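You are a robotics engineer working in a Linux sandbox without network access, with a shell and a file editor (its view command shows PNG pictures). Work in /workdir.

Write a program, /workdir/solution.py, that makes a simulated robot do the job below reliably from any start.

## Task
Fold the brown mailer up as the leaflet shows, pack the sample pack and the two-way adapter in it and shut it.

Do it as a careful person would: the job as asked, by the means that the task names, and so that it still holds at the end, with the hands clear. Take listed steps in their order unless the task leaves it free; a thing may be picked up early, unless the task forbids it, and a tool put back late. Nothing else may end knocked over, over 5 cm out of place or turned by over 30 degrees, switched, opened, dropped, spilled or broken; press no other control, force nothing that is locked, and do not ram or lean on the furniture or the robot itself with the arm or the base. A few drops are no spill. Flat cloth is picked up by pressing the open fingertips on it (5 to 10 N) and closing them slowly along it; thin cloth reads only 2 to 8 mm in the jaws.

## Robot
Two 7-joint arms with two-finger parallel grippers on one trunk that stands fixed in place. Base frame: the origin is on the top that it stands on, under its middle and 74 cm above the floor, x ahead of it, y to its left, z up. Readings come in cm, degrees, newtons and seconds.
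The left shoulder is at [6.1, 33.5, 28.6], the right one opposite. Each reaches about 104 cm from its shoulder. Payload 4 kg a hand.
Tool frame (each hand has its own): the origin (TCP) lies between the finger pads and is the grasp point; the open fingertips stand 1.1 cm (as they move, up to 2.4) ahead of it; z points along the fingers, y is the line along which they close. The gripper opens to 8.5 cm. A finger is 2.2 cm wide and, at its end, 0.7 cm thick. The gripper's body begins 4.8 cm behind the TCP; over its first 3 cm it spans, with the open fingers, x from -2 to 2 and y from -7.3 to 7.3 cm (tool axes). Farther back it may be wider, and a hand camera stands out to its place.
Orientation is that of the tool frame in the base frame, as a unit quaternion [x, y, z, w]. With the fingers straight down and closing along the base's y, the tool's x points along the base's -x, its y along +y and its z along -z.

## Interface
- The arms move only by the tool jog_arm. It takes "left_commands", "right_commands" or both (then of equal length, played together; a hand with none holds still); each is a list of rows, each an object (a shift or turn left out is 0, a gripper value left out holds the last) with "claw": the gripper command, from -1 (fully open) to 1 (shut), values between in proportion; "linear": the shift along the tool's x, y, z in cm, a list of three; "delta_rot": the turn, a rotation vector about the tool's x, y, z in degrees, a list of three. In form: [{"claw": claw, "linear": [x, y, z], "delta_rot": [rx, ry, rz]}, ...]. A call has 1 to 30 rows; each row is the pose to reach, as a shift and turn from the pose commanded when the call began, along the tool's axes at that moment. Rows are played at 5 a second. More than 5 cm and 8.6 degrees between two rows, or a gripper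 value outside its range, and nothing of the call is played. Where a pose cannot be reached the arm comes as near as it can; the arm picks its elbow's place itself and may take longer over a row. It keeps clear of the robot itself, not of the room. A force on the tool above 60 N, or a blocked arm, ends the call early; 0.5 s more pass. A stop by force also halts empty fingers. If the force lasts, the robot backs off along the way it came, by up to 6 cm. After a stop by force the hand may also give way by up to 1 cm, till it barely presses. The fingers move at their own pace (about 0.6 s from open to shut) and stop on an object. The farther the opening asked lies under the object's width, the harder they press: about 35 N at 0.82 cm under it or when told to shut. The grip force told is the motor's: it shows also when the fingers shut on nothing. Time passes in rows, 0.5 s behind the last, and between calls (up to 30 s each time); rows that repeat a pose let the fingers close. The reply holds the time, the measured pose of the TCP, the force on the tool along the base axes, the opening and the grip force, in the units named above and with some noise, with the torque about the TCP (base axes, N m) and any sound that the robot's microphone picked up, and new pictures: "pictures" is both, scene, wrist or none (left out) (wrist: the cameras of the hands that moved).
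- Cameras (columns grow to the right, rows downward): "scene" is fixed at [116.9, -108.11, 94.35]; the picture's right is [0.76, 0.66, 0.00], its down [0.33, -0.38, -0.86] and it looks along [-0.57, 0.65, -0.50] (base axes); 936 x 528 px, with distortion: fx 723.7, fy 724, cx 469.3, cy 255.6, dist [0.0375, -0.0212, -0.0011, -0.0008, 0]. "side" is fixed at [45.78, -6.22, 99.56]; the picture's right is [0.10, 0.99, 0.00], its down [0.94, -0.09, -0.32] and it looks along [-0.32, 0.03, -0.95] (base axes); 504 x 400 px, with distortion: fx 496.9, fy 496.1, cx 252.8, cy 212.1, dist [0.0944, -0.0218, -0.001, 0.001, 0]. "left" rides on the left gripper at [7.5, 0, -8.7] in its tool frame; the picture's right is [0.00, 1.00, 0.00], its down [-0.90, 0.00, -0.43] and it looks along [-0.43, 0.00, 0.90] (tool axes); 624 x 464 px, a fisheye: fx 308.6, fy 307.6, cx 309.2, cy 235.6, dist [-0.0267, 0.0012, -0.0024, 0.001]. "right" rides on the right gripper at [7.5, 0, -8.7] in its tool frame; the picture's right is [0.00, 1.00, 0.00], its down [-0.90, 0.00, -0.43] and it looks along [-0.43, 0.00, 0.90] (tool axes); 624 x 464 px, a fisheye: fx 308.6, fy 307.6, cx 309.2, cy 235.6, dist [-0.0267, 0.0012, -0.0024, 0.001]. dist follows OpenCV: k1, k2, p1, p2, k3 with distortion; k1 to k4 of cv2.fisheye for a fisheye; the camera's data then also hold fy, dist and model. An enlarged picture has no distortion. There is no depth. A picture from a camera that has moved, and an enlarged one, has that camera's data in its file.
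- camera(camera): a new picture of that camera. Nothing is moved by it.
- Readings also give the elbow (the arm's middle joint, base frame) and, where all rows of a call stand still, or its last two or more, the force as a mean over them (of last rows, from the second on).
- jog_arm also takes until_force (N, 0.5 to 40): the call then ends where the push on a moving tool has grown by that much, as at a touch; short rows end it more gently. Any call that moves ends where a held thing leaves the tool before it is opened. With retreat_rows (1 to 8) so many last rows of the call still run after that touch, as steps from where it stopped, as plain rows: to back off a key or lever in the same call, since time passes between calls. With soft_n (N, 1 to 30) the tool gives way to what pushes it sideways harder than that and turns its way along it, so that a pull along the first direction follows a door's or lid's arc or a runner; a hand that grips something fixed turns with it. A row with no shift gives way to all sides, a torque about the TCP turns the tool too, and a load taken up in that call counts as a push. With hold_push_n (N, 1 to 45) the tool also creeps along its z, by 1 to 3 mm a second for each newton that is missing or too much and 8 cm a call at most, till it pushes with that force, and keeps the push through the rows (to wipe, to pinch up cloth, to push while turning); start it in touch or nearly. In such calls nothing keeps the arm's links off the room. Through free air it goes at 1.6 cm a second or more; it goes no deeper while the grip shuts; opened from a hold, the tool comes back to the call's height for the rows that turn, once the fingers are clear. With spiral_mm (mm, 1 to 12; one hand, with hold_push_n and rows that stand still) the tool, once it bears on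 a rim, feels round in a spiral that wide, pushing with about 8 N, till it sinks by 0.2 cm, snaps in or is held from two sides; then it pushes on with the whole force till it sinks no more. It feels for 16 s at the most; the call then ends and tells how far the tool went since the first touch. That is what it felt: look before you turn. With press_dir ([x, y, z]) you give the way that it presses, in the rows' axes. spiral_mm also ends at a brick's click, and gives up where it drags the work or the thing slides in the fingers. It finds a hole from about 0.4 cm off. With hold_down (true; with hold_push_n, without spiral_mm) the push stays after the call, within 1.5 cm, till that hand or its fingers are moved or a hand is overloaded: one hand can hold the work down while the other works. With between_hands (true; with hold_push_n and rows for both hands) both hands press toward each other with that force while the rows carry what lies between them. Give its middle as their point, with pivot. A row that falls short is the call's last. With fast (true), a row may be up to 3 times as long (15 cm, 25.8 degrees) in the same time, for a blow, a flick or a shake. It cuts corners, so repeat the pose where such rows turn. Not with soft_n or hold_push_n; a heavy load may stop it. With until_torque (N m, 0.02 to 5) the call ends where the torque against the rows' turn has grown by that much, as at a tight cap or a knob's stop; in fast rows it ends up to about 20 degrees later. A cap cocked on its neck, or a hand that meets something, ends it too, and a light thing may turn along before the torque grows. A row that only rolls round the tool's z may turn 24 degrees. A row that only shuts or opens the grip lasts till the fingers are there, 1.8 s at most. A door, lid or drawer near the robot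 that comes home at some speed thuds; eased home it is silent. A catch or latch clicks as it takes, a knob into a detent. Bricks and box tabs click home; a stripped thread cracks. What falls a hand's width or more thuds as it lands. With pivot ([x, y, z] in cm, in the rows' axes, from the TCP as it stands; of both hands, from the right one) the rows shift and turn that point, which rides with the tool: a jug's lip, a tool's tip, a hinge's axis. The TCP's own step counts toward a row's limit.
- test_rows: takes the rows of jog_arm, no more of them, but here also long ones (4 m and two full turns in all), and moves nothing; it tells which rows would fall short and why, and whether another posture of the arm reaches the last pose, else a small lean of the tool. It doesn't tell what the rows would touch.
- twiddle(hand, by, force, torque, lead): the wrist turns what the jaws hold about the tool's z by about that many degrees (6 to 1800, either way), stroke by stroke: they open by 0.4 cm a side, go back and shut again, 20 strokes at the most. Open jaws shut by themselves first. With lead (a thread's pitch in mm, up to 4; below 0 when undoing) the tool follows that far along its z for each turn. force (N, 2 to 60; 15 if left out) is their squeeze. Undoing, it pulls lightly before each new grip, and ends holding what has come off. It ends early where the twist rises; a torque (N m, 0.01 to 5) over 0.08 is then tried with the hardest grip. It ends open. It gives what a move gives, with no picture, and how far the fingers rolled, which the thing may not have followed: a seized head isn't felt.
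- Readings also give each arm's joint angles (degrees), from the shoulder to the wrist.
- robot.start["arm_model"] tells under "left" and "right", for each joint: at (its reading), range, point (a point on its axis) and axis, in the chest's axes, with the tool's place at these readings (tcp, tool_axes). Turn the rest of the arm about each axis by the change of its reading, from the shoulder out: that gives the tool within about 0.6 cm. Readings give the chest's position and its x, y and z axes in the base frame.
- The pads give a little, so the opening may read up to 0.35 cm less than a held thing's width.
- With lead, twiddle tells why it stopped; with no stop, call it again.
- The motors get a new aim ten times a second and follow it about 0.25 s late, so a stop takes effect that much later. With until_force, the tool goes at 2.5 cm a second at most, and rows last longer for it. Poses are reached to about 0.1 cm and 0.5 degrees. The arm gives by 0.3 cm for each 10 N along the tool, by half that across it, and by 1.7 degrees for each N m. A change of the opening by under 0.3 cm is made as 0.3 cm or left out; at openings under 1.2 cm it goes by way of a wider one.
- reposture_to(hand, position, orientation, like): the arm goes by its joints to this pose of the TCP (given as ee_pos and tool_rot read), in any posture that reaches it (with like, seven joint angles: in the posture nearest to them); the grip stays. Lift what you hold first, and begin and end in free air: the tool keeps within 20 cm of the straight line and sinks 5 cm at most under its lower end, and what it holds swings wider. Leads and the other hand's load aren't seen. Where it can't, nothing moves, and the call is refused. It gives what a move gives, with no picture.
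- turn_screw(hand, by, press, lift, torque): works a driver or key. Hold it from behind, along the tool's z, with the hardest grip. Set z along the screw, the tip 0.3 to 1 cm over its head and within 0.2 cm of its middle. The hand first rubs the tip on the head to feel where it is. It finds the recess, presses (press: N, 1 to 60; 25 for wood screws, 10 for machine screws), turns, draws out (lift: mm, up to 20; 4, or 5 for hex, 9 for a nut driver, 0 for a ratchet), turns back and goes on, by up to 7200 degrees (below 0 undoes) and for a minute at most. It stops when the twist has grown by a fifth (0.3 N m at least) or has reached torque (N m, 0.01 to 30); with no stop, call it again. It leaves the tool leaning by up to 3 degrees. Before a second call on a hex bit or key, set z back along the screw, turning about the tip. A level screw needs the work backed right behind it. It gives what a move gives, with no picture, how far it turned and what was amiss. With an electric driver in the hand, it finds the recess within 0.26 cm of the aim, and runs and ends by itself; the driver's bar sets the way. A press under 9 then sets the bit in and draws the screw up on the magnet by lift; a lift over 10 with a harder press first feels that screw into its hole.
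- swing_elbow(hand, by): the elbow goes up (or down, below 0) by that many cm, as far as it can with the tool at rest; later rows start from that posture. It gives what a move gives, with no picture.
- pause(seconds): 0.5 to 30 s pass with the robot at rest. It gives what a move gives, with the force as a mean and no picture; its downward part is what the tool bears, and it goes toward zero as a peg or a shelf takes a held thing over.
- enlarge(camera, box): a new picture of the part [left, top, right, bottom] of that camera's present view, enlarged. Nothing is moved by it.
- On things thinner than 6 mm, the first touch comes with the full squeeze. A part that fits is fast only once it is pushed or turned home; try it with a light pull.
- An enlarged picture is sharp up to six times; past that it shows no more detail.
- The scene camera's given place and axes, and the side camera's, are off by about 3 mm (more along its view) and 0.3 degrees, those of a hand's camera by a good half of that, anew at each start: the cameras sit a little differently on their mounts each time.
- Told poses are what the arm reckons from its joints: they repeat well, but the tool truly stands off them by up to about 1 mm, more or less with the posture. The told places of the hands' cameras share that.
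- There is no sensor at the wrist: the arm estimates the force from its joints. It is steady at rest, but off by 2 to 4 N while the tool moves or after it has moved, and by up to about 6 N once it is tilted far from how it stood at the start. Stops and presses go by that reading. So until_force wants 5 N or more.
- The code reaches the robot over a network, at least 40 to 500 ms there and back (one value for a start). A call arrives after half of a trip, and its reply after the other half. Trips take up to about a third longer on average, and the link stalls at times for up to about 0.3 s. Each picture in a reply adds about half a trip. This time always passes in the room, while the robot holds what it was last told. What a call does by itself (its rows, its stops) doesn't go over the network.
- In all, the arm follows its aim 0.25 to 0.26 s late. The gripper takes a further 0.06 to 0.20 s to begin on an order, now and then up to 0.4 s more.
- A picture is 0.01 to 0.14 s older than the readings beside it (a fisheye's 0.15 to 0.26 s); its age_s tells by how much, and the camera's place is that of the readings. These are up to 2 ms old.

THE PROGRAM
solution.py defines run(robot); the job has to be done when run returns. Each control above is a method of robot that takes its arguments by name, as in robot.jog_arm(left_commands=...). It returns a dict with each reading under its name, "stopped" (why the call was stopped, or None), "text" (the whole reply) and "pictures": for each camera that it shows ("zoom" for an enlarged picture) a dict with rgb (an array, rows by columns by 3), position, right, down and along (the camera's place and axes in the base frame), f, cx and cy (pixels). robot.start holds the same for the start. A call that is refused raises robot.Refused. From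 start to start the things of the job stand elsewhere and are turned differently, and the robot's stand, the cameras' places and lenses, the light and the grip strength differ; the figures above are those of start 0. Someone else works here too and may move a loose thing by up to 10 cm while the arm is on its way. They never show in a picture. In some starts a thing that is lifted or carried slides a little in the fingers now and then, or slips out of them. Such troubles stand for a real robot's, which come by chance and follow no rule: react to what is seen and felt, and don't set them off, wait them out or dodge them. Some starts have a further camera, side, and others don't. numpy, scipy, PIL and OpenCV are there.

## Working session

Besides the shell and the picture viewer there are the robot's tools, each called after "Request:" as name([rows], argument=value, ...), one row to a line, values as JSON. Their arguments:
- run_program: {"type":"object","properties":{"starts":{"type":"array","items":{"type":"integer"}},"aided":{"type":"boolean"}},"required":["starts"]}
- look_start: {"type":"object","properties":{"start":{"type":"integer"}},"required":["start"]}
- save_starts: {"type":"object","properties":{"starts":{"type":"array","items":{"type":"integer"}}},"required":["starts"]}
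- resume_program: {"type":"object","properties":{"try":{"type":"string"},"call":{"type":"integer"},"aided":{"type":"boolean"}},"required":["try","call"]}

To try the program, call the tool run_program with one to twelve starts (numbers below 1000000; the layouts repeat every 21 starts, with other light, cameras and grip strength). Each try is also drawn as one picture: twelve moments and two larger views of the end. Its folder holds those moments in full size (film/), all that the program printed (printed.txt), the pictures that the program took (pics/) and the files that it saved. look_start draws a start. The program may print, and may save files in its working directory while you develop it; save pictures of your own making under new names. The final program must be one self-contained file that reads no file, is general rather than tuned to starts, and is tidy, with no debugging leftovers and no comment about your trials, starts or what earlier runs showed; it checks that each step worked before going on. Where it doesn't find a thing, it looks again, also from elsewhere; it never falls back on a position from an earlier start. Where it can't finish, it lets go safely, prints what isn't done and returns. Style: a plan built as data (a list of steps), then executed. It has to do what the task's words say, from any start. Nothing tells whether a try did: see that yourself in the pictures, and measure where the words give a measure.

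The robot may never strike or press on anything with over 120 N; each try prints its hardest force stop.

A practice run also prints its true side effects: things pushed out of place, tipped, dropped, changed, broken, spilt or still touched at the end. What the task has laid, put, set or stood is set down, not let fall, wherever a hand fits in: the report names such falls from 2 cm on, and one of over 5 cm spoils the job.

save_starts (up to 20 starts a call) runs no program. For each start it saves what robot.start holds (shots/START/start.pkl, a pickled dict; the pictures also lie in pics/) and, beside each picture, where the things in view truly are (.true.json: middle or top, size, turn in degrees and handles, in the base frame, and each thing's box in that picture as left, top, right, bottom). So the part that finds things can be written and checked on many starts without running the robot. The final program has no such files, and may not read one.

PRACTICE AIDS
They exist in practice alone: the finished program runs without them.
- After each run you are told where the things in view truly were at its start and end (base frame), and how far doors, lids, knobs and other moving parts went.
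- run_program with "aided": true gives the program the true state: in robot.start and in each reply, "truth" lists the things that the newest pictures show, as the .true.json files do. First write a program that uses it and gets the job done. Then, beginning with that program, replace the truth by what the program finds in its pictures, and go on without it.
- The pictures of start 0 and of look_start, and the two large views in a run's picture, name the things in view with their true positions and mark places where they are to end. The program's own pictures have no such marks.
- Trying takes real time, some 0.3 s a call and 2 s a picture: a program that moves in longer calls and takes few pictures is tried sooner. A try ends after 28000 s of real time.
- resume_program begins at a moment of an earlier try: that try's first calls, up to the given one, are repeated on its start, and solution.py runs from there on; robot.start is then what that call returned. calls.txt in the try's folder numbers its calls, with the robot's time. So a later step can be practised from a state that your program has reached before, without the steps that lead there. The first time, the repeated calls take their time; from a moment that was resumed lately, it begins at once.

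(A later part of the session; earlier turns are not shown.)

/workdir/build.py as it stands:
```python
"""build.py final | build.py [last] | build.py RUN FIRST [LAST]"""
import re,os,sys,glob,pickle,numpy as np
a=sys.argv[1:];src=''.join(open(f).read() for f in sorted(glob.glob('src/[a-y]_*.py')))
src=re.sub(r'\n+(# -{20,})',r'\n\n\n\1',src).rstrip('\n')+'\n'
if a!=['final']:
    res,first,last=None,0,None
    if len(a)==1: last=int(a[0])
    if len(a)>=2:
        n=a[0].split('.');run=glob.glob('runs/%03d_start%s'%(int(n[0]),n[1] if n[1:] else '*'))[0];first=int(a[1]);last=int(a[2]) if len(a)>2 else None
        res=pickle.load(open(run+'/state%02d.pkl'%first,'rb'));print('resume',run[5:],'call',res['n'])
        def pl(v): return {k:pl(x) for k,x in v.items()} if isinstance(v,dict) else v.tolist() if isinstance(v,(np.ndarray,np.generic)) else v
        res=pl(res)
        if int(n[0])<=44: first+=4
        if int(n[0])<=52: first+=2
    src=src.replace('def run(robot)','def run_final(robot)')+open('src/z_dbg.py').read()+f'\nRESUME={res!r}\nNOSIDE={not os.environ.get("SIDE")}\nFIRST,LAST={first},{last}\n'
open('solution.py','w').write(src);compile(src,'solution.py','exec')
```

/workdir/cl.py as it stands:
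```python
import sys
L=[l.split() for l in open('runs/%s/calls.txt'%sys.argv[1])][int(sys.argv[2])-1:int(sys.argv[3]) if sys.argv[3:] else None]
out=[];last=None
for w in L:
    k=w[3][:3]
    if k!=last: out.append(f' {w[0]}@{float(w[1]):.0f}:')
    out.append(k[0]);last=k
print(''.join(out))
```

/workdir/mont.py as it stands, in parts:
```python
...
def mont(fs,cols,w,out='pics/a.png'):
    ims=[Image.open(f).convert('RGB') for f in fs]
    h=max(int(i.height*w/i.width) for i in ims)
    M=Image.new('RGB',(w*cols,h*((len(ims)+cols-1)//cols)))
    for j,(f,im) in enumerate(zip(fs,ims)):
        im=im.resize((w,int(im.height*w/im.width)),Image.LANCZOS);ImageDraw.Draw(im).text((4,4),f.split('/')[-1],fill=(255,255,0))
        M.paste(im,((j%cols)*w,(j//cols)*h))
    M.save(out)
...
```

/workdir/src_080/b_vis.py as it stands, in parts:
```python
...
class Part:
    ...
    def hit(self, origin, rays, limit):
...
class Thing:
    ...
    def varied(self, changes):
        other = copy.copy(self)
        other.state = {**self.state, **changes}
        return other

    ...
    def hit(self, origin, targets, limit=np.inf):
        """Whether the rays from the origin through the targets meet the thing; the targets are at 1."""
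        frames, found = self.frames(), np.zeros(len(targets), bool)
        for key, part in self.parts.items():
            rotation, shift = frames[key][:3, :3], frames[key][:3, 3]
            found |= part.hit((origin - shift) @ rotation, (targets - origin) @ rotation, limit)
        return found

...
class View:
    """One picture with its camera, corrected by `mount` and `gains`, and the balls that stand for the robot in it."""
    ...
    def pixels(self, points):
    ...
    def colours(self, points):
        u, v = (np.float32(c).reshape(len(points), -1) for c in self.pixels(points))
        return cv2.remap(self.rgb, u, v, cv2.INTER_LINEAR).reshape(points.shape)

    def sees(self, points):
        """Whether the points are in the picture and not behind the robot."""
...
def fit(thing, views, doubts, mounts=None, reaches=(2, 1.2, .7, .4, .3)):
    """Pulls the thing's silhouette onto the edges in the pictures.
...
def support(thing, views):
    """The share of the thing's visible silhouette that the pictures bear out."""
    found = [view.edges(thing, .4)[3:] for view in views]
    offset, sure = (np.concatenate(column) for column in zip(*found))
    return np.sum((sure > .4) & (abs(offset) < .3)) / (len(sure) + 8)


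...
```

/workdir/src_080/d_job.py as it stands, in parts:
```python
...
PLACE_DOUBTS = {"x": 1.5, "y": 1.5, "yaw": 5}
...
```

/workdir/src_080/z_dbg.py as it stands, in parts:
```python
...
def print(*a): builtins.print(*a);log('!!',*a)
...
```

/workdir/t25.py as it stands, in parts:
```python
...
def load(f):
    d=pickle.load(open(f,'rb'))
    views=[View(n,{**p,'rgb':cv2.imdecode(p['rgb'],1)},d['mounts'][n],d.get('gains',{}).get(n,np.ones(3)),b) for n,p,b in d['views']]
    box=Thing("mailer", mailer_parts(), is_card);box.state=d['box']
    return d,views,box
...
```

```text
truly, at the start (base frame, cm): brown mailer middle [20.8, -4.5, 0.2], turned 120.0 degrees; sample pack middle [28.3, -33.3, 1.0], turned -31.0 degrees; brown mailer inside top [20.4, -4.7, 0.3], turned 120.0 degrees; two-way adapter middle [6.8, 22.9, 1.0], turned -138.0 degrees; brown mailer left inner wall middle [30.3, -21.3, 0.2], turned to 0.0 degrees (shut 90.0, open 0.0); brown mailer left wall top middle [28.6, -18.4, 0.2], turned to 0.0 degrees (shut 90.0, open 0.0); brown mailer left outer wall middle [26.9, -15.3, 0.2], turned to -0.0 degrees (shut 90.0, open 0.0); brown mailer left front ear middle [34.3, -10.2, 0.2], turned to -0.0 degrees (shut 90.0, open 0.0); brown mailer left back ear middle [18.7, -19.0, 0.2], turned to 0.0 degrees (shut 90.0, open 0.0); brown mailer front wall middle [28.6, 0.0, 0.2], turned to 0.0 degrees (shut 90.0, open 0.0)
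truly, at the end (base frame, cm): brown mailer middle [29.2, -0.2, 0.2], turned 91.0 degrees; sample pack middle [29.4, -3.2, 1.3], turned 2.0 degrees; brown mailer inside top [28.8, -0.2, 0.3], turned 91.0 degrees; two-way adapter middle [28.7, 3.5, 1.3], turned -179.0 degrees; brown mailer left wall top middle [29.4, -9.2, 6.4], turned to 93.8 degrees (shut 90.0, open 0.0); brown mailer right wall top middle [29.0, 8.9, 6.4], turned to 93.2 degrees (shut 90.0, open 0.0); brown mailer right front ear middle [32.3, 8.9, 3.2], turned to 89.5 degrees (shut 90.0, open 0.0); brown mailer left front ear middle [32.7, -9.1, 3.2], turned to 89.5 degrees (shut 90.0, open 0.0); brown mailer left lid wing middle [29.2, -8.5, 4.1], turned to 88.0 degrees (shut 90.0, open 0.0); brown mailer right lid wing middle [28.9, 8.1, 4.0], turned to 89.0 degrees (shut 90.0, open 0.0); brown mailer left outer wall middle [29.4, -9.5, 3.3], turned to 89.6 degrees (shut 90.0, open 0.0); brown mailer right outer wall middle [29.0, 9.2, 3.3], turned to 89.6 degrees (shut 90.0, open 0.0); brown mailer left inner wall middle [29.4, -8.9, 3.3], turned to 86.5 degrees (shut 90.0, open 0.0); brown mailer right inner wall middle [29.0, 8.5, 3.3], turned to 86.2 degrees (shut 90.0, open 0.0); brown mailer left back ear middle [26.1, -9.2, 3.2], turned to 89.5 degrees (shut 90.0, open 0.0); brown mailer right back ear middle [25.7, 8.8, 3.2], turned to 89.5 degrees (shut 90.0, open 0.0)
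truly, parts that move: brown mailer left inner wall turns from 90 (shut) to 0 (open) degrees: 0 at the start, 0 to 109.6 on the way, 86.5 at the end; brown mailer left wall top turns from 90 (shut) to 0 (open) degrees: 0 at the start, 0 to 98.1 on the way, 93.8 at the end; brown mailer left outer wall turns from 90 (shut) to 0 (open) degrees: -0 at the start, -0 to 90.4 on the way, 89.6 at the end; brown mailer left front ear turns from 90 (shut) to 0 (open) degrees: -0 at the start, -50.7 to 147.1 on the way, 89.5 at the end; brown mailer left back ear turns from 90 (shut) to 0 (open) degrees: 0 at the start, 0 to 146.9 on the way, 89.5 at the end; brown mailer front wall turns from 90 (shut) to 0 (open) degrees: 0 at the start, 0 to 152.8 on the way, 89.6 at the end; brown mailer left lid wing turns from 90 (shut) to 0 (open) degrees: 0 at the start, -0.3 to 97.3 on the way, 88 at the end; brown mailer back wall turns from 90 (shut) to 0 (open) degrees: -0 at the start, -0.1 to 91.3 on the way, 89.8 at the end
The mailer is folded, packed and shut.

start 4216: the program ran to its end; ended at 804 s after 516 calls; force stops 0; side effects: none; picture: runs/081_start4216/film.png
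truly, at the start (base frame, cm): brown mailer middle [17.5, -1.7, 0.2], turned 128.0 degrees; sample pack middle [18.3, -30.3, 1.0], turned 105.0 degrees; brown mailer inside top [17.2, -2.0, 0.3], turned 128.0 degrees; two-way adapter middle [24.1, 29.3, 1.0], turned -161.0 degrees; brown mailer left inner wall middle [29.6, -16.9, 0.2], turned to 0.0 degrees (shut 90.0, open 0.0); brown mailer left wall top middle [27.4, -14.2, 0.2], turned to 0.0 degrees (shut 90.0, open 0.0); brown mailer left front ear middle [31.7, -5.3, 0.2], turned to -0.0 degrees (shut 90.0, open 0.0); brown mailer front wall middle [24.6, 3.9, 0.2], turned to 0.0 degrees (shut 90.0, open 0.0); brown mailer left outer wall middle [25.3, -11.5, 0.2], turned to -0.0 degrees (shut 90.0, open 0.0); brown mailer right front ear middle [17.3, 12.9, 0.2], turned to -0.0 degrees (shut 90.0, open 0.0); brown mailer left back ear middle [17.7, -16.3, 0.2], turned to 0.0 degrees (shut 90.0, open 0.0)
truly, at the end (base frame, cm): brown mailer middle [29.1, -0.1, 0.2], turned 90.0 degrees; sample pack middle [29.2, -3.1, 1.3], turned -180.0 degrees; brown mailer inside top [28.7, -0.1, 0.3], turned 90.0 degrees; two-way adapter middle [28.9, 3.5, 1.3], turned 179.0 degrees; brown mailer left wall top middle [29.1, -9.2, 6.4], turned to 93.9 degrees (shut 90.0, open 0.0); brown mailer right wall top middle [29.0, 8.9, 6.4], turned to 93.0 degrees (shut 90.0, open 0.0); brown mailer left front ear middle [32.4, -9.1, 3.2], turned to 89.5 degrees (shut 90.0, open 0.0); brown mailer right front ear middle [32.3, 8.9, 3.2], turned to 89.5 degrees (shut 90.0, open 0.0); brown mailer left lid wing middle [28.9, -8.4, 4.0], turned to 88.0 degrees (shut 90.0, open 0.0); brown mailer right lid wing middle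 [28.9, 8.1, 4.0], turned to 89.0 degrees (shut 90.0, open 0.0); brown mailer left outer wall middle [29.1, -9.5, 3.3], turned to 89.6 degrees (shut 90.0, open 0.0); brown mailer right outer wall middle [29.0, 9.2, 3.3], turned to 89.6 degrees (shut 90.0, open 0.0); brown mailer left inner wall middle [29.1, -8.8, 3.3], turned to 86.4 degrees (shut 90.0, open 0.0); brown mailer right inner wall middle [29.0, 8.5, 3.3], turned to 86.3 degrees (shut 90.0, open 0.0); brown mailer left back ear middle [25.8, -9.2, 3.2], turned to 89.5 degrees (shut 90.0, open 0.0); brown mailer right back ear middle [25.7, 8.9, 3.2], turned to 89.5 degrees (shut 90.0, open 0.0)
truly, parts that move: brown mailer left inner wall turns from 90 (shut) to 0 (open) degrees: 0 at the start, 0 to 111 on the way, 86.4 at the end; brown mailer left wall top turns from 90 (shut) to 0 (open) degrees: 0 at the start, 0 to 98.1 on the way, 93.9 at the end; brown mailer left front ear turns from 90 (shut) to 0 (open) degrees: -0 at the start, -43.9 to 148 on the way, 89.5 at the end; brown mailer front wall turns from 90 (shut) to 0 (open) degrees: 0 at the start, 0 to 151 on the way, 89.8 at the end; brown mailer left outer wall turns from 90 (shut) to 0 (open) degrees: -0 at the start, -0 to 90.5 on the way, 89.6 at the end; brown mailer right front ear turns from 90 (shut) to 0 (open) degrees: -0 at the start, -43.9 to 150.4 on the way, 89.5 at the end; brown mailer left back ear turns from 90 (shut) to 0 (open) degrees: 0 at the start, 0 to 146.2 on the way, 89.5 at the end; brown mailer left lid wing turns from 90 (shut) to 0 (open) degrees: 0 at the start, -0.2 to 97.7 on the way, 88 at the end
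The mailer is folded, packed and shut.

start 4217: the program ran to its end; ended at 688 s after 536 calls; force stops 0; side effects: none; picture: runs/081_start4217/film.png
truly, at the start (base frame, cm): brown mailer middle [18.4, -5.1, 0.2], turned 123.0 degrees; sample pack middle [26.8, -31.6, 1.0], turned -20.0 degrees; brown mailer inside top [18.0, -5.4, 0.3], turned 123.0 degrees; two-way adapter middle [26.2, 23.5, 1.0], turned -91.0 degrees; brown mailer front wall middle [26.0, -0.3, 0.2], turned to 0.0 degrees (shut 90.0, open 0.0); brown mailer left front ear middle [32.1, -10.1, 0.2], turned to -0.0 degrees (shut 90.0, open 0.0); brown mailer right front ear middle [19.6, 9.4, 0.2], turned to -0.0 degrees (shut 90.0, open 0.0); brown mailer left outer wall middle [25.1, -15.7, 0.2], turned to -0.0 degrees (shut 90.0, open 0.0); brown mailer left inner wall middle [28.8, -21.5, 0.2], turned to 0.0 degrees (shut 90.0, open 0.0); brown mailer left wall top middle [27.0, -18.6, 0.2], turned to 0.0 degrees (shut 90.0, open 0.0); brown mailer right outer wall middle [11.6, 5.4, 0.2], turned to -0.0 degrees (shut 90.0, open 0.0); brown mailer right wall top middle [9.8, 8.3, 0.2], turned to 0.0 degrees (shut 90.0, open 0.0); brown mailer right inner wall middle [7.9, 11.2, 0.2], turned to 0.0 degrees (shut 90.0, open 0.0)
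truly, at the end (base frame, cm): brown mailer middle [29.0, -0.1, 0.2], turned 90.0 degrees; sample pack middle [29.1, -3.2, 1.3], turned 0.0 degrees; brown mailer inside top [28.6, 0.0, 0.3], turned 90.0 degrees; two-way adapter middle [30.1, 3.4, 1.3], turned -2.0 degrees; brown mailer right wall top middle [29.0, 9.0, 6.4], turned to 93.1 degrees (shut 90.0, open 0.0); brown mailer left wall top middle [28.9, -9.1, 6.4], turned to 93.9 degrees (shut 90.0, open 0.0); brown mailer right front ear middle [32.4, 8.9, 3.2], turned to 89.5 degrees (shut 90.0, open 0.0); brown mailer left front ear middle [32.2, -9.1, 3.2], turned to 89.5 degrees (shut 90.0, open 0.0); brown mailer left lid wing middle [28.8, -8.3, 4.0], turned to 88.0 degrees (shut 90.0, open 0.0); brown mailer right lid wing middle [28.9, 8.2, 4.0], turned to 89.0 degrees (shut 90.0, open 0.0); brown mailer right outer wall middle [29.0, 9.3, 3.3], turned to 89.6 degrees (shut 90.0, open 0.0); brown mailer left outer wall middle [28.9, -9.4, 3.3], turned to 89.6 degrees (shut 90.0, open 0.0); brown mailer right inner wall middle [29.0, 8.6, 3.3], turned to 86.2 degrees (shut 90.0, open 0.0); brown mailer left inner wall middle [28.9, -8.7, 3.3], turned to 86.4 degrees (shut 90.0, open 0.0); brown mailer right back ear middle [25.8, 9.0, 3.2], turned to 89.5 degrees (shut 90.0, open 0.0); brown mailer left back ear middle [25.6, -9.0, 3.2], turned to 89.5 degrees (shut 90.0, open 0.0)
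truly, parts that move: brown mailer front wall turns from 90 (shut) to 0 (open) degrees: 0 at the start, 0 to 151.9 on the way, 89.2 at the end; brown mailer left front ear turns from 90 (shut) to 0 (open) degrees: -0 at the start, -47.2 to 148.3 on the way, 89.5 at the end; brown mailer right front ear turns from 90 (shut) to 0 (open) degrees: -0 at the start, -47.2 to 146.5 on the way, 89.5 at the end; brown mailer left outer wall turns from 90 (shut) to 0 (open) degrees: -0 at the start, -0 to 90.4 on the way, 89.6 at the end; brown mailer left inner wall turns from 90 (shut) to 0 (open) degrees: 0 at the start, 0 to 109.4 on the way, 86.4 at the end; brown mailer left wall top turns from 90 (shut) to 0 (open) degrees: 0 at the start, 0 to 98.2 on the way, 93.9 at the end; brown mailer right outer wall turns from 90 (shut) to 0 (open) degrees: -0 at the start, -0 to 90.4 on the way, 89.6 at the end; brown mailer right wall top turns from 90 (shut) to 0 (open) degrees: 0 at the start, 0 to 98.4 on the way, 93.1 at the end
The mailer is folded, packed and shut.

start 4220: the program ran to its end; ended at 671 s after 503 calls; force stops 0; side effects: none; picture: runs/081_start4220/film.png
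truly, at the start (base frame, cm): brown mailer middle [23.4, 14.7, 0.2], turned 68.0 degrees; sample pack middle [11.7, -16.7, 1.0], turned 111.0 degrees; brown mailer inside top [23.0, 14.9, 0.3], turned 68.0 degrees; two-way adapter middle [17.1, 38.8, 1.0], turned 63.0 degrees; brown mailer front wall middle [31.8, 11.4, 0.2], turned to 0.0 degrees (shut 90.0, open 0.0); brown mailer left front ear middle [27.4, 0.6, 0.2], turned to -0.0 degrees (shut 90.0, open 0.0); brown mailer right front ear middle [36.0, 22.2, 0.2], turned to -0.0 degrees (shut 90.0, open 0.0); brown mailer left outer wall middle [18.7, 3.1, 0.2], turned to -0.0 degrees (shut 90.0, open 0.0); brown mailer left wall top middle [17.5, -0.1, 0.2], turned to 0.0 degrees (shut 90.0, open 0.0); brown mailer left inner wall middle [16.2, -3.3, 0.2], turned to 0.0 degrees (shut 90.0, open 0.0); brown mailer right outer wall middle [28.0, 26.3, 0.2], turned to -0.0 degrees (shut 90.0, open 0.0); brown mailer right wall top middle [29.3, 29.6, 0.2], turned to 0.0 degrees (shut 90.0, open 0.0); brown mailer back wall middle [15.0, 18.1, 0.2], turned to -0.0 degrees (shut 90.0, open 0.0); brown mailer left back ear middle [10.8, 7.2, 0.2], turned to 0.0 degrees (shut 90.0, open 0.0); brown mailer right inner wall middle [30.6, 32.8, 0.2], turned to 0.0 degrees (shut 90.0, open 0.0); brown mailer right back ear middle [19.4, 28.8, 0.2], turned to 0.0 degrees (shut 90.0, open 0.0)
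truly, at the end (base frame, cm): brown mailer middle [28.9, -0.1, 0.2], turned 91.0 degrees; sample pack middle [29.2, -3.3, 1.3], turned 2.0 degrees; brown mailer inside top [28.5, -0.1, 0.3], turned 91.0 degrees; two-way adapter middle [29.9, 3.5, 1.3], turned -1.0 degrees; brown mailer right wall top middle [28.8, 9.0, 6.4], turned to 93.5 degrees (shut 90.0, open 0.0); brown mailer left wall top middle [29.1, -9.1, 6.4], turned to 93.7 degrees (shut 90.0, open 0.0); brown mailer right front ear middle [32.1, 9.0, 3.2], turned to 89.5 degrees (shut 90.0, open 0.0); brown mailer right lid wing middle [28.7, 8.2, 4.1], turned to 89.0 degrees (shut 90.0, open 0.0); brown mailer left front ear middle [32.4, -9.0, 3.2], turned to 89.5 degrees (shut 90.0, open 0.0); brown mailer left lid wing middle [28.9, -8.4, 4.1], turned to 87.9 degrees (shut 90.0, open 0.0); brown mailer right outer wall middle [28.8, 9.3, 3.3], turned to 89.6 degrees (shut 90.0, open 0.0); brown mailer left outer wall middle [29.1, -9.4, 3.3], turned to 89.6 degrees (shut 90.0, open 0.0); brown mailer right inner wall middle [28.8, 8.6, 3.3], turned to 85.8 degrees (shut 90.0, open 0.0); brown mailer left inner wall middle [29.1, -8.8, 3.3], turned to 86.7 degrees (shut 90.0, open 0.0); brown mailer right back ear middle [25.5, 8.9, 3.2], turned to 89.5 degrees (shut 90.0, open 0.0); brown mailer left back ear middle [25.8, -9.1, 3.2], turned to 89.5 degrees (shut 90.0, open 0.0)
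truly, parts that move: brown mailer front wall turns from 90 (shut) to 0 (open) degrees: 0 at the start, 0 to 154.1 on the way, 89.9 at the end; brown mailer left front ear turns from 90 (shut) to 0 (open) degrees: -0 at the start, -55.1 to 146 on the way, 89.5 at the end; brown mailer right front ear turns from 90 (shut) to 0 (open) degrees: -0 at the start, -55.1 to 148.2 on the way, 89.5 at the end; brown mailer left outer wall turns from 90 (shut) to 0 (open) degrees: -0 at the start, -0 to 90.5 on the way, 89.6 at the end; brown mailer left wall top turns from 90 (shut) to 0 (open) degrees: 0 at the start, 0 to 98.2 on the way, 93.7 at the end; brown mailer left inner wall turns from 90 (shut) to 0 (open) degrees: 0 at the start, 0 to 112.8 on the way, 86.7 at the end; brown mailer right outer wall turns from 90 (shut) to 0 (open) degrees: -0 at the start, -0 to 90.4 on the way, 89.6 at the end; brown mailer right wall top turns from 90 (shut) to 0 (open) degrees: 0 at the start, 0 to 98.4 on the way, 93.5 at the end
The mailer is folded, packed and shut.

start 4212: the program ran to its end; ended at 861 s after 570 calls; force stops 0; side effects: none; picture: runs/081_start4212/film.png
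truly, at the start (base frame, cm): brown mailer middle [9.7, 15.8, 0.2], turned -98.0 degrees; sample pack middle [23.1, 41.3, 1.0], turned 149.0 degrees; brown mailer inside top [10.1, 15.7, 0.3], turned -98.0 degrees; two-way adapter middle [19.3, -28.5, 1.0], turned 157.0 degrees; leaflet middle [51.9, 10.2, 13.3], turned -92.0 degrees; fuse carton middle [58.0, 56.0, 4.5], turned -87.0 degrees; brown mailer tuck flap middle [35.9, 12.1, 0.2], turned to -0.0 degrees (shut 90.0, open 0.0); marker pen middle [47.0, 50.0, 0.9], turned -78.0 degrees; brown mailer right lid wing middle [26.1, 2.8, 0.2], turned to 0.0 degrees (shut 90.0, open 0.0); fuse carton middle [58.5, 48.5, 4.5], turned -92.0 degrees; brown mailer lid middle [27.5, 13.3, 0.2], turned to -0.0 degrees (shut 90.0, open 0.0); fuse carton middle [58.0, 41.0, 4.5], turned -85.0 degrees; brown mailer left lid wing middle [29.0, 23.7, 0.2], turned to 0.0 degrees (shut 90.0, open 0.0); brown mailer back wall middle [18.7, 14.5, 0.2], turned to -0.0 degrees (shut 90.0, open 0.0); brown mailer right back ear middle [16.9, 3.0, 0.2], turned to 0.0 degrees (shut 90.0, open 0.0); brown mailer left back ear middle [20.2, 26.0, 0.2], turned to 0.0 degrees (shut 90.0, open 0.0)
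truly, at the end (base frame, cm): brown mailer middle [21.0, 0.1, 0.2], turned 89.0 degrees; sample pack middle [21.2, 3.1, 1.3], turned 179.0 degrees; two-way adapter middle [19.9, -3.6, 1.3], turned 179.0 degrees; brown mailer left wall top middle [20.9, -8.9, 6.4], turned to 94.0 degrees (shut 90.0, open 0.0); brown mailer right wall top middle [21.1, 9.1, 6.4], turned to 92.9 degrees (shut 90.0, open 0.0); brown mailer left front ear middle [24.2, -9.0, 3.2], turned to 89.5 degrees (shut 90.0, open 0.0); brown mailer right front ear middle [24.3, 9.1, 3.2], turned to 89.5 degrees (shut 90.0, open 0.0); brown mailer left lid wing middle [20.7, -8.2, 4.1], turned to 88.0 degrees (shut 90.0, open 0.0); brown mailer right lid wing middle [20.9, 8.3, 4.1], turned to 89.0 degrees (shut 90.0, open 0.0); brown mailer left outer wall middle [20.9, -9.3, 3.3], turned to 89.6 degrees (shut 90.0, open 0.0); brown mailer right outer wall middle [21.1, 9.4, 3.3], turned to 89.6 degrees (shut 90.0, open 0.0); brown mailer left inner wall middle [20.9, -8.6, 3.3], turned to 86.4 degrees (shut 90.0, open 0.0); brown mailer right inner wall middle [21.0, 8.7, 3.3], turned to 86.4 degrees (shut 90.0, open 0.0); brown mailer left back ear middle [17.6, -8.9, 3.2], turned to 89.5 degrees (shut 90.0, open 0.0); brown mailer right back ear middle [17.8, 9.1, 3.2], turned to 89.5 degrees (shut 90.0, open 0.0); brown mailer lid middle [20.8, 0.1, 6.4], turned to 91.0 degrees (shut 90.0, open 0.0)
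truly, parts that move: brown mailer tuck flap turns from 90 (shut) to 0 (open) degrees: -0 at the start, -0 to 114.1 on the way, 88.5 at the end; brown mailer right lid wing turns from 90 (shut) to 0 (open) degrees: 0 at the start, -0.2 to 97.8 on the way, 89 at the end; brown mailer lid turns from 90 (shut) to 0 (open) degrees: -0 at the start, -2.8 to 91 on the way, 91 at the end; brown mailer left lid wing turns from 90 (shut) to 0 (open) degrees: 0 at the start, 0 to 97.8 on the way, 88 at the end; brown mailer back wall turns from 90 (shut) to 0 (open) degrees: -0 at the start, -0.2 to 91.2 on the way, 89.5 at the end; brown mailer right back ear turns from 90 (shut) to 0 (open) degrees: 0 at the start, -0.1 to 146.3 on the way, 89.5 at the end; brown mailer left back ear turns from 90 (shut) to 0 (open) degrees: 0 at the start, 0 to 146.3 on the way, 89.5 at the end; brown mailer left outer wall turns from 90 (shut) to 0 (open) degrees: -0 at the start, -0 to 90.4 on the way, 89.6 at the end
Trouble with 'pack the sample pack': the sample pack has moved.
The mailer is folded, packed and shut.

start 4218: the program ran to its end; ended at 738 s after 587 calls; force stops 0; side effects: none; picture: runs/081_start4218/film.png
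truly, at the start (base frame, cm): brown mailer middle [13.9, 12.7, 0.2], turned 106.0 degrees; sample pack middle [9.3, -15.4, 1.0], turned 31.0 degrees; brown mailer inside top [13.5, 12.6, 0.3], turned 106.0 degrees; two-way adapter middle [-0.8, 46.9, 1.0], turned -67.0 degrees; brown mailer left front ear middle [25.7, 3.9, 0.2], turned to -0.0 degrees (shut 90.0, open 0.0); brown mailer front wall middle [22.6, 15.1, 0.2], turned to 0.0 degrees (shut 90.0, open 0.0); brown mailer left wall top middle [18.2, -2.7, 0.2], turned to 0.0 degrees (shut 90.0, open 0.0); brown mailer left outer wall middle [17.3, 0.7, 0.2], turned to -0.0 degrees (shut 90.0, open 0.0); brown mailer left inner wall middle [19.2, -6.0, 0.2], turned to 0.0 degrees (shut 90.0, open 0.0); brown mailer right front ear middle [19.4, 26.3, 0.2], turned to -0.0 degrees (shut 90.0, open 0.0); brown mailer left back ear middle [8.5, -0.9, 0.2], turned to 0.0 degrees (shut 90.0, open 0.0); brown mailer back wall middle [5.2, 10.2, 0.2], turned to -0.0 degrees (shut 90.0, open 0.0); brown mailer right outer wall middle [10.6, 24.7, 0.2], turned to -0.0 degrees (shut 90.0, open 0.0)
truly, at the end (base frame, cm): brown mailer middle [20.9, 0.4, 0.2], turned 90.0 degrees; sample pack middle [21.0, -2.7, 1.3], turned 1.0 degrees; brown mailer inside top [20.5, 0.4, 0.3], turned 90.0 degrees; two-way adapter middle [19.6, 4.4, 1.3], turned 178.0 degrees; brown mailer right wall top middle [20.9, 9.4, 6.4], turned to 93.8 degrees (shut 90.0, open 0.0); brown mailer left wall top middle [20.8, -8.6, 6.4], turned to 93.1 degrees (shut 90.0, open 0.0); brown mailer left front ear middle [24.1, -8.6, 3.2], turned to 89.5 degrees (shut 90.0, open 0.0); brown mailer right front ear middle [24.2, 9.4, 3.2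], turned to 89.5 degrees (shut 90.0, open 0.0); brown mailer right lid wing middle [20.8, 8.7, 4.1], turned to 88.0 degrees (shut 90.0, open 0.0); brown mailer left lid wing middle [20.7, -7.8, 4.1], turned to 89.0 degrees (shut 90.0, open 0.0); brown mailer right outer wall middle [20.9, 9.8, 3.3], turned to 89.6 degrees (shut 90.0, open 0.0); brown mailer left outer wall middle [20.8, -8.9, 3.3], turned to 89.6 degrees (shut 90.0, open 0.0); brown mailer right inner wall middle [20.9, 9.1, 3.3], turned to 86.6 degrees (shut 90.0, open 0.0); brown mailer left inner wall middle [20.8, -8.2, 3.3], turned to 86.3 degrees (shut 90.0, open 0.0); brown mailer right back ear middle [17.6, 9.4, 3.2], turned to 89.5 degrees (shut 90.0, open 0.0); brown mailer left back ear middle [17.5, -8.6, 3.2], turned to 89.5 degrees (shut 90.0, open 0.0)
truly, parts that move: brown mailer left front ear turns from 90 (shut) to 0 (open) degrees: -0 at the start, -40.6 to 153.7 on the way, 89.5 at the end; brown mailer front wall turns from 90 (shut) to 0 (open) degrees: 0 at the start, 0 to 150.1 on the way, 89.8 at the end; brown mailer left wall top turns from 90 (shut) to 0 (open) degrees: 0 at the start, 0 to 98.6 on the way, 93.1 at the end; brown mailer left outer wall turns from 90 (shut) to 0 (open) degrees: -0 at the start, -0 to 90.5 on the way, 89.6 at the end; brown mailer left inner wall turns from 90 (shut) to 0 (open) degrees: 0 at the start, 0 to 113.9 on the way, 86.3 at the end; brown mailer right front ear turns from 90 (shut) to 0 (open) degrees: -0 at the start, -40.6 to 149.6 on the way, 89.5 at the end; brown mailer left back ear turns from 90 (shut) to 0 (open) degrees: 0 at the start, 0 to 145.9 on the way, 89.5 at the end; brown mailer back wall turns from 90 (shut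) to 0 (open) degrees: -0 at the start, -0.2 to 91.2 on the way, 89.6 at the end
The mailer is folded, packed and shut.

start 4215: the program ran to its end; ended at 747 s after 528 calls; force stops 0; side effects: none; picture: runs/081_start4215/film.png
truly, at the start (base frame, cm): brown mailer middle [16.7, -12.4, 0.2], turned 65.0 degrees; sample pack middle [21.0, -39.9, 1.0], turned 133.0 degrees; brown mailer inside top [16.4, -12.3, 0.3], turned 65.0 degrees; two-way adapter middle [0.3, 23.7, 1.0], turned 88.0 degrees; brown mailer right front ear middle [29.7, -5.6, 0.2], turned to -0.0 degrees (shut 90.0, open 0.0); brown mailer right wall top middle [23.4, 2.1, 0.2], turned to 0.0 degrees (shut 90.0, open 0.0); brown mailer right outer wall middle [22.0, -1.1, 0.2], turned to -0.0 degrees (shut 90.0, open 0.0); brown mailer right inner wall middle [24.9, 5.2, 0.2], turned to 0.0 degrees (shut 90.0, open 0.0); brown mailer front wall middle [24.9, -16.2, 0.2], turned to 0.0 degrees (shut 90.0, open 0.0); brown mailer right back ear middle [13.5, 1.9, 0.2], turned to 0.0 degrees (shut 90.0, open 0.0); brown mailer left front ear middle [20.0, -26.7, 0.2], turned to -0.0 degrees (shut 90.0, open 0.0); brown mailer back wall middle [8.5, -8.6, 0.2], turned to -0.0 degrees (shut 90.0, open 0.0); brown mailer left outer wall middle [11.5, -23.8, 0.2], turned to -0.0 degrees (shut 90.0, open 0.0); brown mailer right lid wing middle [4.8, 4.7, 0.2], turned to 0.0 degrees (shut 90.0, open 0.0); brown mailer left wall top middle [10.0, -26.9, 0.2], turned to 0.0 degrees (shut 90.0, open 0.0)
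truly, at the end (base frame, cm): brown mailer middle [25.4, 0.2, 0.2], turned 90.0 degrees; sample pack middle [25.6, -3.0, 1.3], turned -179.0 degrees; two-way adapter middle [24.7, 3.7, 1.3], turned 178.0 degrees; brown mailer left wall top middle [25.3, -8.8, 6.4], turned to 93.0 degrees (shut 90.0, open 0.0); brown mailer right wall top middle [25.5, 9.2, 6.4], turned to 93.5 degrees (shut 90.0, open 0.0); brown mailer left front ear middle [28.6, -8.8, 3.2], turned to 89.5 degrees (shut 90.0, open 0.0); brown mailer right front ear middle [28.8, 9.2, 3.2], turned to 89.5 degrees (shut 90.0, open 0.0); brown mailer left lid wing middle [25.2, -8.0, 4.0], turned to 89.0 degrees (shut 90.0, open 0.0); brown mailer right lid wing middle [25.3, 8.5, 4.0], turned to 87.9 degrees (shut 90.0, open 0.0); brown mailer left outer wall middle [25.3, -9.2, 3.3], turned to 89.6 degrees (shut 90.0, open 0.0); brown mailer right outer wall middle [25.5, 9.6, 3.3], turned to 89.6 degrees (shut 90.0, open 0.0); brown mailer left inner wall middle [25.3, -8.4, 3.3], turned to 86.4 degrees (shut 90.0, open 0.0); brown mailer right inner wall middle [25.5, 8.9, 3.3], turned to 86.9 degrees (shut 90.0, open 0.0); brown mailer left back ear middle [22.0, -8.8, 3.2], turned to 89.5 degrees (shut 90.0, open 0.0); brown mailer right back ear middle [22.2, 9.2, 3.2], turned to 89.5 degrees (shut 90.0, open 0.0); brown mailer lid middle [25.2, 0.2, 6.4], turned to 91.4 degrees (shut 90.0, open 0.0)
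truly, parts that move: brown mailer right front ear turns from 90 (shut) to 0 (open) degrees: -0 at the start, -30.3 to 146.3 on the way, 89.5 at the end; brown mailer right wall top turns from 90 (shut) to 0 (open) degrees: 0 at the start, 0 to 96.1 on the way, 93.5 at the end; brown mailer right outer wall turns from 90 (shut) to 0 (open) degrees: -0 at the start, -0 to 90.4 on the way, 89.6 at the end; brown mailer right inner wall turns from 90 (shut) to 0 (open) degrees: 0 at the start, 0 to 110.3 on the way, 86.9 at the end; brown mailer front wall turns from 90 (shut) to 0 (open) degrees: 0 at the start, 0 to 147.7 on the way, 89.6 at the end; brown mailer right back ear turns from 90 (shut) to 0 (open) degrees: 0 at the start, 0 to 145.8 on the way, 89.5 at the end; brown mailer left front ear turns from 90 (shut) to 0 (open) degrees: -0 at the start, -30.3 to 146.4 on the way, 89.5 at the end; brown mailer back wall turns from 90 (shut) to 0 (open) degrees: -0 at the start, -0 to 91.3 on the way, 89.5 at the end
The mailer is folded, packed and shut.
```

```bash
cd /workdir; python3 cl.py 081_start4211 380; ls runs/081_start4211/pics | tail -60 | grep png | tr '\n' ' '; echo; python3 cl.py 081_start4204 180; ls runs/081_start4204/pics | grep png | tail -62 | tr '\n' ' '; cat mont.py
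```

```text
 380@479:ccccc 385@481:tt 387@486:jj 389@488:cc 391@490:j 392@490:cc 394@493:jjjj 398@501:cccccc 404@504:jjjjjjj 411@515:c 412@518:jj 414@519:ccc 417@522:ss 419@524:jjjjjjjjj 428@546:ccc 431@548:jjjjjjj 438@564:cccccc 444@568:jj 446@570:ccc 449@574:jjjjjjj 456@591:p 457@593:jj 459@596:ccccccccc 468@602:jjjjjjjjjjj 479@622:ccc 482@626:j 483@626:ccc
440_left.png 441_right.png 442_scene.png 454_left.png 455_right.png 456_scene.png 464_left.png 465_right.png 466_scene.png 467_left.png 468_right.png 469_scene.png 472_left.png 473_right.png 474_scene.png 485_left.png 486_right.png 487_scene.png 488_left.png 489_right.png 490_scene.png 491_left.png 492_right.png 493_scene.png 505_left.png 506_right.png 507_scene.png 509_left.png 510_right.png 511_scene.png 
 180@268:cc 182@272:jjjjjjjjj 191@294:p 192@296:jj 194@299:ccc 197@302:j 198@303:ccc 201@308:jjjjjjjjjjjjjjjjjjjjjjjjjjjjjjjjjjjjjj 239@362:ccc 242@366:jjjjjjjjjjjjjjjjjjjjjjjjjjjjjjjjjjjjjj 280@420:ccc 283@425:jjjjjjjjjjjjjjjjjjjjjjjjjjjjjjjjjjjjjjjjj
097_scene.png 102_right.png 103_scene.png 105_right.png 106_scene.png 112_left.png 113_right.png 114_scene.png 124_left.png 125_right.png 126_scene.png 127_left.png 128_right.png 129_scene.png 130_left.png 131_right.png 132_scene.png 133_left.png 134_right.png 135_scene.png 137_left.png 138_right.png 139_scene.png 144_left.png 145_right.png 146_scene.png 149_left.png 150_right.png 151_scene.png 158_left.png 159_right.png 160_scene.png 161_left.png 162_right.png 163_scene.png 177_left.png 178_right.png 179_scene.png 183_left.png 184_right.png 185_scene.png 188_left.png 189_right.png 190_scene.png 197_left.png 198_right.png 199_scene.png 200_left.png 201_right.png 202_scene.png 217_left.png 218_right.png 219_scene.png 221_left.png 222_right.png 223_scene.png 265_left.png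 266_right.png 267_scene.png 308_left.png 309_right.png 310_scene.png import sys,glob
from PIL import Image,ImageDraw
def mont(fs,cols,w,out='pics/a.png'):
    ims=[Image.open(f).convert('RGB') for f in fs]
    h=max(int(i.height*w/i.width) for i in ims)
    M=Image.new('RGB',(w*cols,h*((len(ims)+cols-1)//cols)))
    for j,(f,im) in enumerate(zip(fs,ims)):
        im=im.resize((w,int(im.height*w/im.width)),Image.LANCZOS);ImageDraw.Draw(im).text((4,4),f.split('/')[-1],fill=(255,255,0))
        M.paste(im,((j%cols)*w,(j//cols)*h))
    M.save(out)
if __name__=='__main__':
    run=sorted(glob.glob('runs/%03d*'%int(sys.argv[1])))[0]
    fs=sorted(glob.glob(run+'/'+sys.argv[2]))
    sel=eval('fs['+sys.argv[3]+']') if ':' in sys.argv[3] else [fs[int(i)] for i in sys.argv[3].split(',')]
    mont(sel,int(sys.argv[4]),int(sys.argv[5]))
```

```bash
cd /workdir; ls runs/081_start4211/pics | grep png | awk -F_ '$1>405 && $1<445' | tr '\n' ' '; python3 - <<'EOF'
from mont import mont
import glob
d='runs/081_start4211/pics/'
fs=[f for f in sorted(glob.glob(d+'*left.png')) if 425<int(f.split('/')[-1][:3])<441]
mont(fs[-2:]+['runs/081_start4204/pics/217_left.png','runs/081_start4204/pics/218_right.png','runs/081_start4204/pics/219_scene.png','runs/081_start4204/pics/200_left.png'],3,420);print(fs)
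EOF
```

```text
406_right.png 407_scene.png 408_left.png 409_right.png 410_scene.png 415_left.png 416_scene.png 418_left.png 419_scene.png 424_left.png 425_right.png 426_scene.png 427_left.png 428_right.png 429_scene.png 437_left.png 440_left.png 441_right.png 442_scene.png ['runs/081_start4211/pics/427_left.png', 'runs/081_start4211/pics/437_left.png', 'runs/081_start4211/pics/440_left.png']
```

View /workdir/pics/a.png

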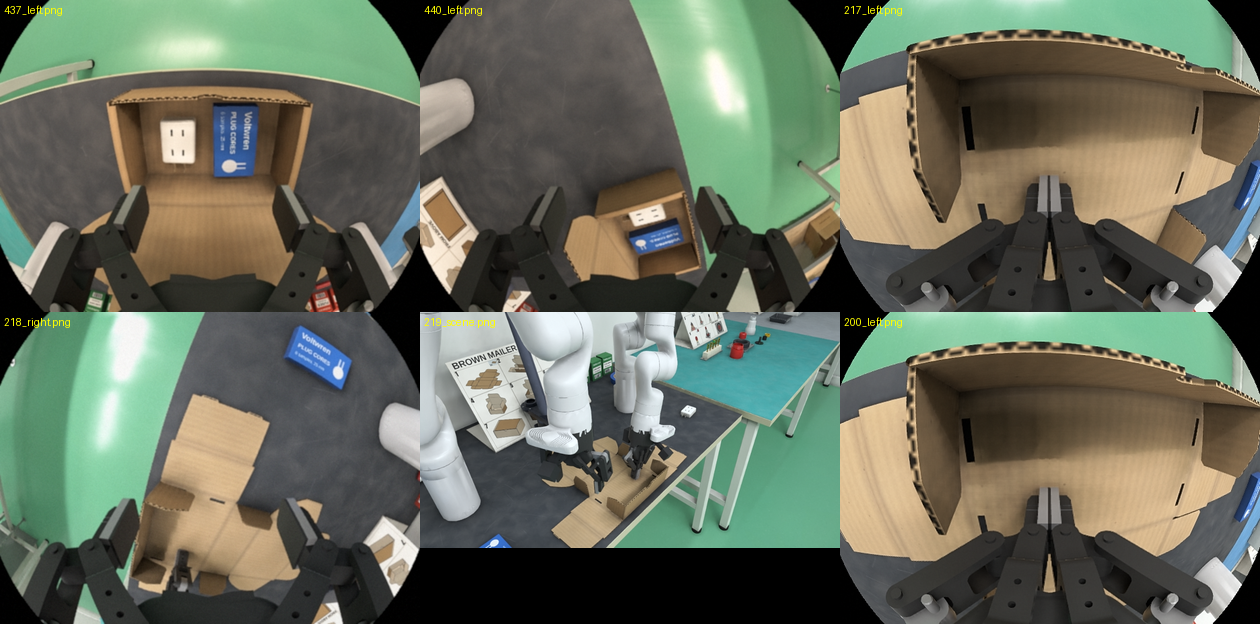

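```bash
cd /workdir; python3 build.py 13; cat t25.py; cat runs/081_start4204/pics/218_right.json | head -c 700
```

```text
import sys,glob,pickle,numpy as np,re
exec(''.join(open(f).read() for f in sorted(glob.glob('/workdir/src/[a-y]_*.py'))))
def load(f):
    d=pickle.load(open(f,'rb'))
    views=[View(n,{**p,'rgb':cv2.imdecode(p['rgb'],1)},d['mounts'][n],d.get('gains',{}).get(n,np.ones(3)),b) for n,p,b in d['views']]
    box=Thing("mailer", mailer_parts(), is_card);box.state=d['box']
    return d,views,box
def inbox(runs):
    for r in runs:
        for log in sorted(glob.glob('/workdir/runs/%03d_*/log.txt'%r)):
            for l in open(log):
                m=re.match(r'I (\d+) (adapter|sample pack) .*true \(\[(.*), (.*), 1\.3\], (.*)\)',l)
                if m: yield log[14:-8],m[2],log[:-7]+'look%03d.pkl'%int(m[1]),[float(m[k]) for k in (3,4,5)]
def mk(name):
    return {"sample pack": Thing("sample pack", {"body": Part(rectangle(-4.5, 4.5, -2.5, 2.5), ITEM_TOP)}, is_blue),
            "adapter": Thing("adapter", {"body": Part(rectangle(-2.7, 2.7, -2, 2), ITEM_TOP)}, is_white)}[name]
if __name__=='__main__':
  for run,name,f,t in inbox([54,55,56,57,58,63]):
    d,views,box=load(f)
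    if len(views)!=1 or name!='adapter': continue
    v=views[0];it=mk(name).varied(d['items'][name])
    c=v.colours(it.points('face'));a=[np.median(x) for x in tints(c)]
    fl=box.points('face',['floor']);fl=fl[v.past(box).past(it).past(mk('sample pack').varied(d['items']['sample pack'])).sees(fl+[0,0,.2])];b=[np.median(x) for x in tints(v.colours(fl))]
    print(run,v.name,'item %.0f %.3f %.3f'%tuple(a),'floor %.0f %.3f %.3f'%tuple(b),'credit %.2f'%max(credit(s,[v.past(box)]) for s in looks_of(it)))
{"position": [39.51, -24.8, 26.89], "right": [-0.939, -0.3437, 0.0022], "down": [-0.3102, 0.8502, 0.4255], "along": [-0.1482, 0.3989, -0.905], "f": 308.6, "cx": 309.2, "cy": 235.6, "fy": 307.6, "dist": [-0.0267, 0.0012, -0.0024, 0.001], "model": "fisheye", "age_s": 0.19}
```

Request:
run_program(starts=[4204], aided=true)

```text
start 4204: the program ran to its end; ended at 294 s after 194 calls; force stops 0; side effects: mailer is still touched; picture: runs/082_start4204/film.png
truly, at the start (base frame, cm): brown mailer middle [30.2, 6.9, 0.2], turned 79.0 degrees; sample pack middle [3.9, -17.0, 1.0], turned -143.0 degrees; brown mailer inside top [29.8, 7.0, 0.3], turned 79.0 degrees; two-way adapter middle [26.8, 44.1, 1.0], turned -84.0 degrees; brown mailer left front ear middle [36.8, -6.2, 0.2], turned to -0.0 degrees (shut 90.0, open 0.0); brown mailer front wall middle [39.0, 5.2, 0.2], turned to 0.0 degrees (shut 90.0, open 0.0); brown mailer left outer wall middle [27.8, -5.4, 0.2], turned to -0.0 degrees (shut 90.0, open 0.0); brown mailer left wall top middle [27.2, -8.8, 0.2], turned to 0.0 degrees (shut 90.0, open 0.0); brown mailer left inner wall middle [26.5, -12.2, 0.2], turned to 0.0 degrees (shut 90.0, open 0.0); brown mailer right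 front ear middle [41.1, 16.6, 0.2], turned to -0.0 degrees (shut 90.0, open 0.0); brown mailer left back ear middle [19.2, -2.9, 0.2], turned to 0.0 degrees (shut 90.0, open 0.0); brown mailer back wall middle [21.2, 8.6, 0.2], turned to -0.0 degrees (shut 90.0, open 0.0); brown mailer right outer wall middle [32.5, 19.2, 0.2], turned to -0.0 degrees (shut 90.0, open 0.0); brown mailer right wall top middle [33.1, 22.6, 0.2], turned to 0.0 degrees (shut 90.0, open 0.0); brown mailer right back ear middle [23.6, 20.0, 0.2], turned to 0.0 degrees (shut 90.0, open 0.0); brown mailer left lid wing middle [10.5, -0.1, 0.2], turned to 0.0 degrees (shut 90.0, open 0.0)
truly, at the end (base frame, cm): brown mailer middle [35.1, 0.1, 0.2], turned 90.0 degrees; sample pack middle [26.9, -34.1, 1.0], turned 180.0 degrees; brown mailer inside top [34.7, 0.1, 0.3], turned 90.0 degrees; two-way adapter middle [26.8, 44.1, 1.0], turned -84.0 degrees; brown mailer right front ear middle [38.9, 9.2, 3.6], turned to 89.0 degrees (shut 90.0, open 0.0); brown mailer right outer wall middle [35.0, 12.6, 0.2], turned to 0.1 degrees (shut 90.0, open 0.0); brown mailer right back ear middle [26.1, 9.3, 2.8], turned to 85.4 degrees (shut 90.0, open 0.0); brown mailer front wall middle [41.6, 0.1, 3.2], turned to 79.7 degrees (shut 90.0, open 0.0); brown mailer back wall middle [26.0, 0.1, 0.2], turned to 0.0 degrees (shut 90.0, open 0.0); brown mailer right wall top middle [35.0, 16.1, 0.2], turned to -0.0 degrees (shut 90.0, open 0.0); brown mailer left front ear middle [39.0, -9.1, 3.6], turned to 85.1 degrees (shut 90.0, open 0.0); brown mailer right inner wall middle [35.0, 19.5, 0.2], turned to -0.0 degrees (shut 90.0, open 0.0); brown mailer left back ear middle [26.2, -9.2, 2.8], turned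 to 84.1 degrees (shut 90.0, open 0.0); brown mailer left outer wall middle [35.1, -12.4, 0.2], turned to 0.3 degrees (shut 90.0, open 0.0); brown mailer lid middle [17.1, 0.0, 0.2], turned to -0.0 degrees (shut 90.0, open 0.0); brown mailer right lid wing middle [17.0, 10.6, 0.2], turned to 0.0 degrees (shut 90.0, open 0.0)
truly, parts that move: brown mailer left front ear turns from 90 (shut) to 0 (open) degrees: -0 at the start, -58.7 to 148 on the way, 85.1 at the end; brown mailer front wall turns from 90 (shut) to 0 (open) degrees: 0 at the start, 0 to 155.2 on the way, 79.7 at the end; brown mailer left outer wall turns from 90 (shut) to 0 (open) degrees: -0 at the start, -0 to 0.3 on the way, 0.3 at the end; brown mailer left wall top turns from 90 (shut) to 0 (open) degrees: 0 at the start, 0 to 0 on the way, -0 at the end; brown mailer left inner wall turns from 90 (shut) to 0 (open) degrees: 0 at the start, 0 to 0 on the way, -0 at the end; brown mailer right front ear turns from 90 (shut) to 0 (open) degrees: -0 at the start, -58.7 to 154 on the way, 89 at the end; brown mailer left back ear turns from 90 (shut) to 0 (open) degrees: 0 at the start, 0 to 145.7 on the way, 84.1 at the end; brown mailer back wall turns from 90 (shut) to 0 (open) degrees: -0 at the start, -0 to -0 on the way, 0 at the end
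```

```bash
cd /workdir; grep "^A \|^L " runs/082_start4204/log.txt | tail -8 | cut -c1-160; cat > t34.py <<'EOF'
from t25 import *
import json
from PIL import Image
d,views,box=load(sorted(glob.glob('runs/082_start4204/look*.pkl'))[-1])
key=('back ear',-1)
def scores(thing,views,choices,keys):
    options = [thing.varied(choice) for choice in choices]
    points = np.concatenate([option.points("face", keys) for option in options])
    for view in views:
        seen = points[view.sees(points)]
        if len(seen):
            match = 2 * view.colours(seen)[:,0]*0+2*thing.colour(view.colours(seen)) - 1
            print(view.name,len(seen),np.round([match @ option.hit(view.origin, seen) for option in options],1))
ch=[{key:a} for a in (86,60,40,20,0)]
scores(box,views,ch,[key])
vs=[]
for v,n in zip(views,(217,218,219)):
    f='runs/081_start4204/pics/%d_%s'%(n,v.name);p=json.load(open(f+'.json'));p={k:np.array(x) if isinstance(x,list) else x for k,x in p.items()};p['rgb']=np.array(Image.open(f+'.png').convert('RGB'))
    vs.append(View(v.name,p,d['mounts'][v.name],d['gains'][v.name],v.balls))
b=fit(box,vs,{**PLACE_DOUBTS,**dict.fromkeys(d['folds'],4)});print(b.place,b[key],support(b,vs))
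scores(b,vs,ch,[key])
ims=[]
for v in vs:
    im=np.uint8(np.clip(v.rgb,0,255)).copy()
    P=np.concatenate([b.varied(c).points('face',[key]) for c in ch]);P=P[v.sees(P)]
    if len(P):
        m=b.colour(v.colours(P))
        for u,w,k in zip(*v.pixels(P),m): cv2.circle(im,(int(u),int(w)),1,(0,255,0) if k>.5 else (255,0,0),-1)
    u,w=v.pixels(b.points('face',[key]).mean(0)[None]);u,w=int(np.clip(u[0],80,im.shape[1]-80)),int(np.clip(w[0],80,im.shape[0]-80))
    ims.append(cv2.resize(im[w-80:w+80,u-80:u+80],(400,400)))
Image.fromarray(np.hstack(ims)).save('pics/a.png')
EOF
python3 t34.py
```

```text
A beL 85.9 true 85.4
L 30 #165 press_floor<hold_floor s0.91 err 0.02,-0.07,0.6 feL-3
L 31 #170 press_floor<hold_floor s0.90 err 0.03,0.04,0.6 feL-3
L 32 #178 angle<_angle s0.95 err -0.05,0.02,0.6 feL-3
A feR 85.1 true 85.1
L 33 #181 hold_floor<fold_back_ear s0.96 err -0.05,0.11,0.6 feL-3
L 34 #194 angle<_angle s0.94 err -0.03,0.11,0.5 feL-3
A beR 85.0 true 84.1
left 94 [70.  64.7 54.7 46.7 36.7]
right 64 [29.  31.4 14.3  3.3  0.3]
scene 87 [ 32.   36.   11.1  -6.9 -10.9]
[3.49721581e+01 8.33513280e-02 9.06530498e+01] 85.01104396050377 0.9361702127659575
left 97 [73.  67.6 57.6 48.6 36.6]
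right 62 [29.  32.  15.9  5.9  2.9]
scene 85 [ 30.   34.    8.1  -9.9 -13.9]
```

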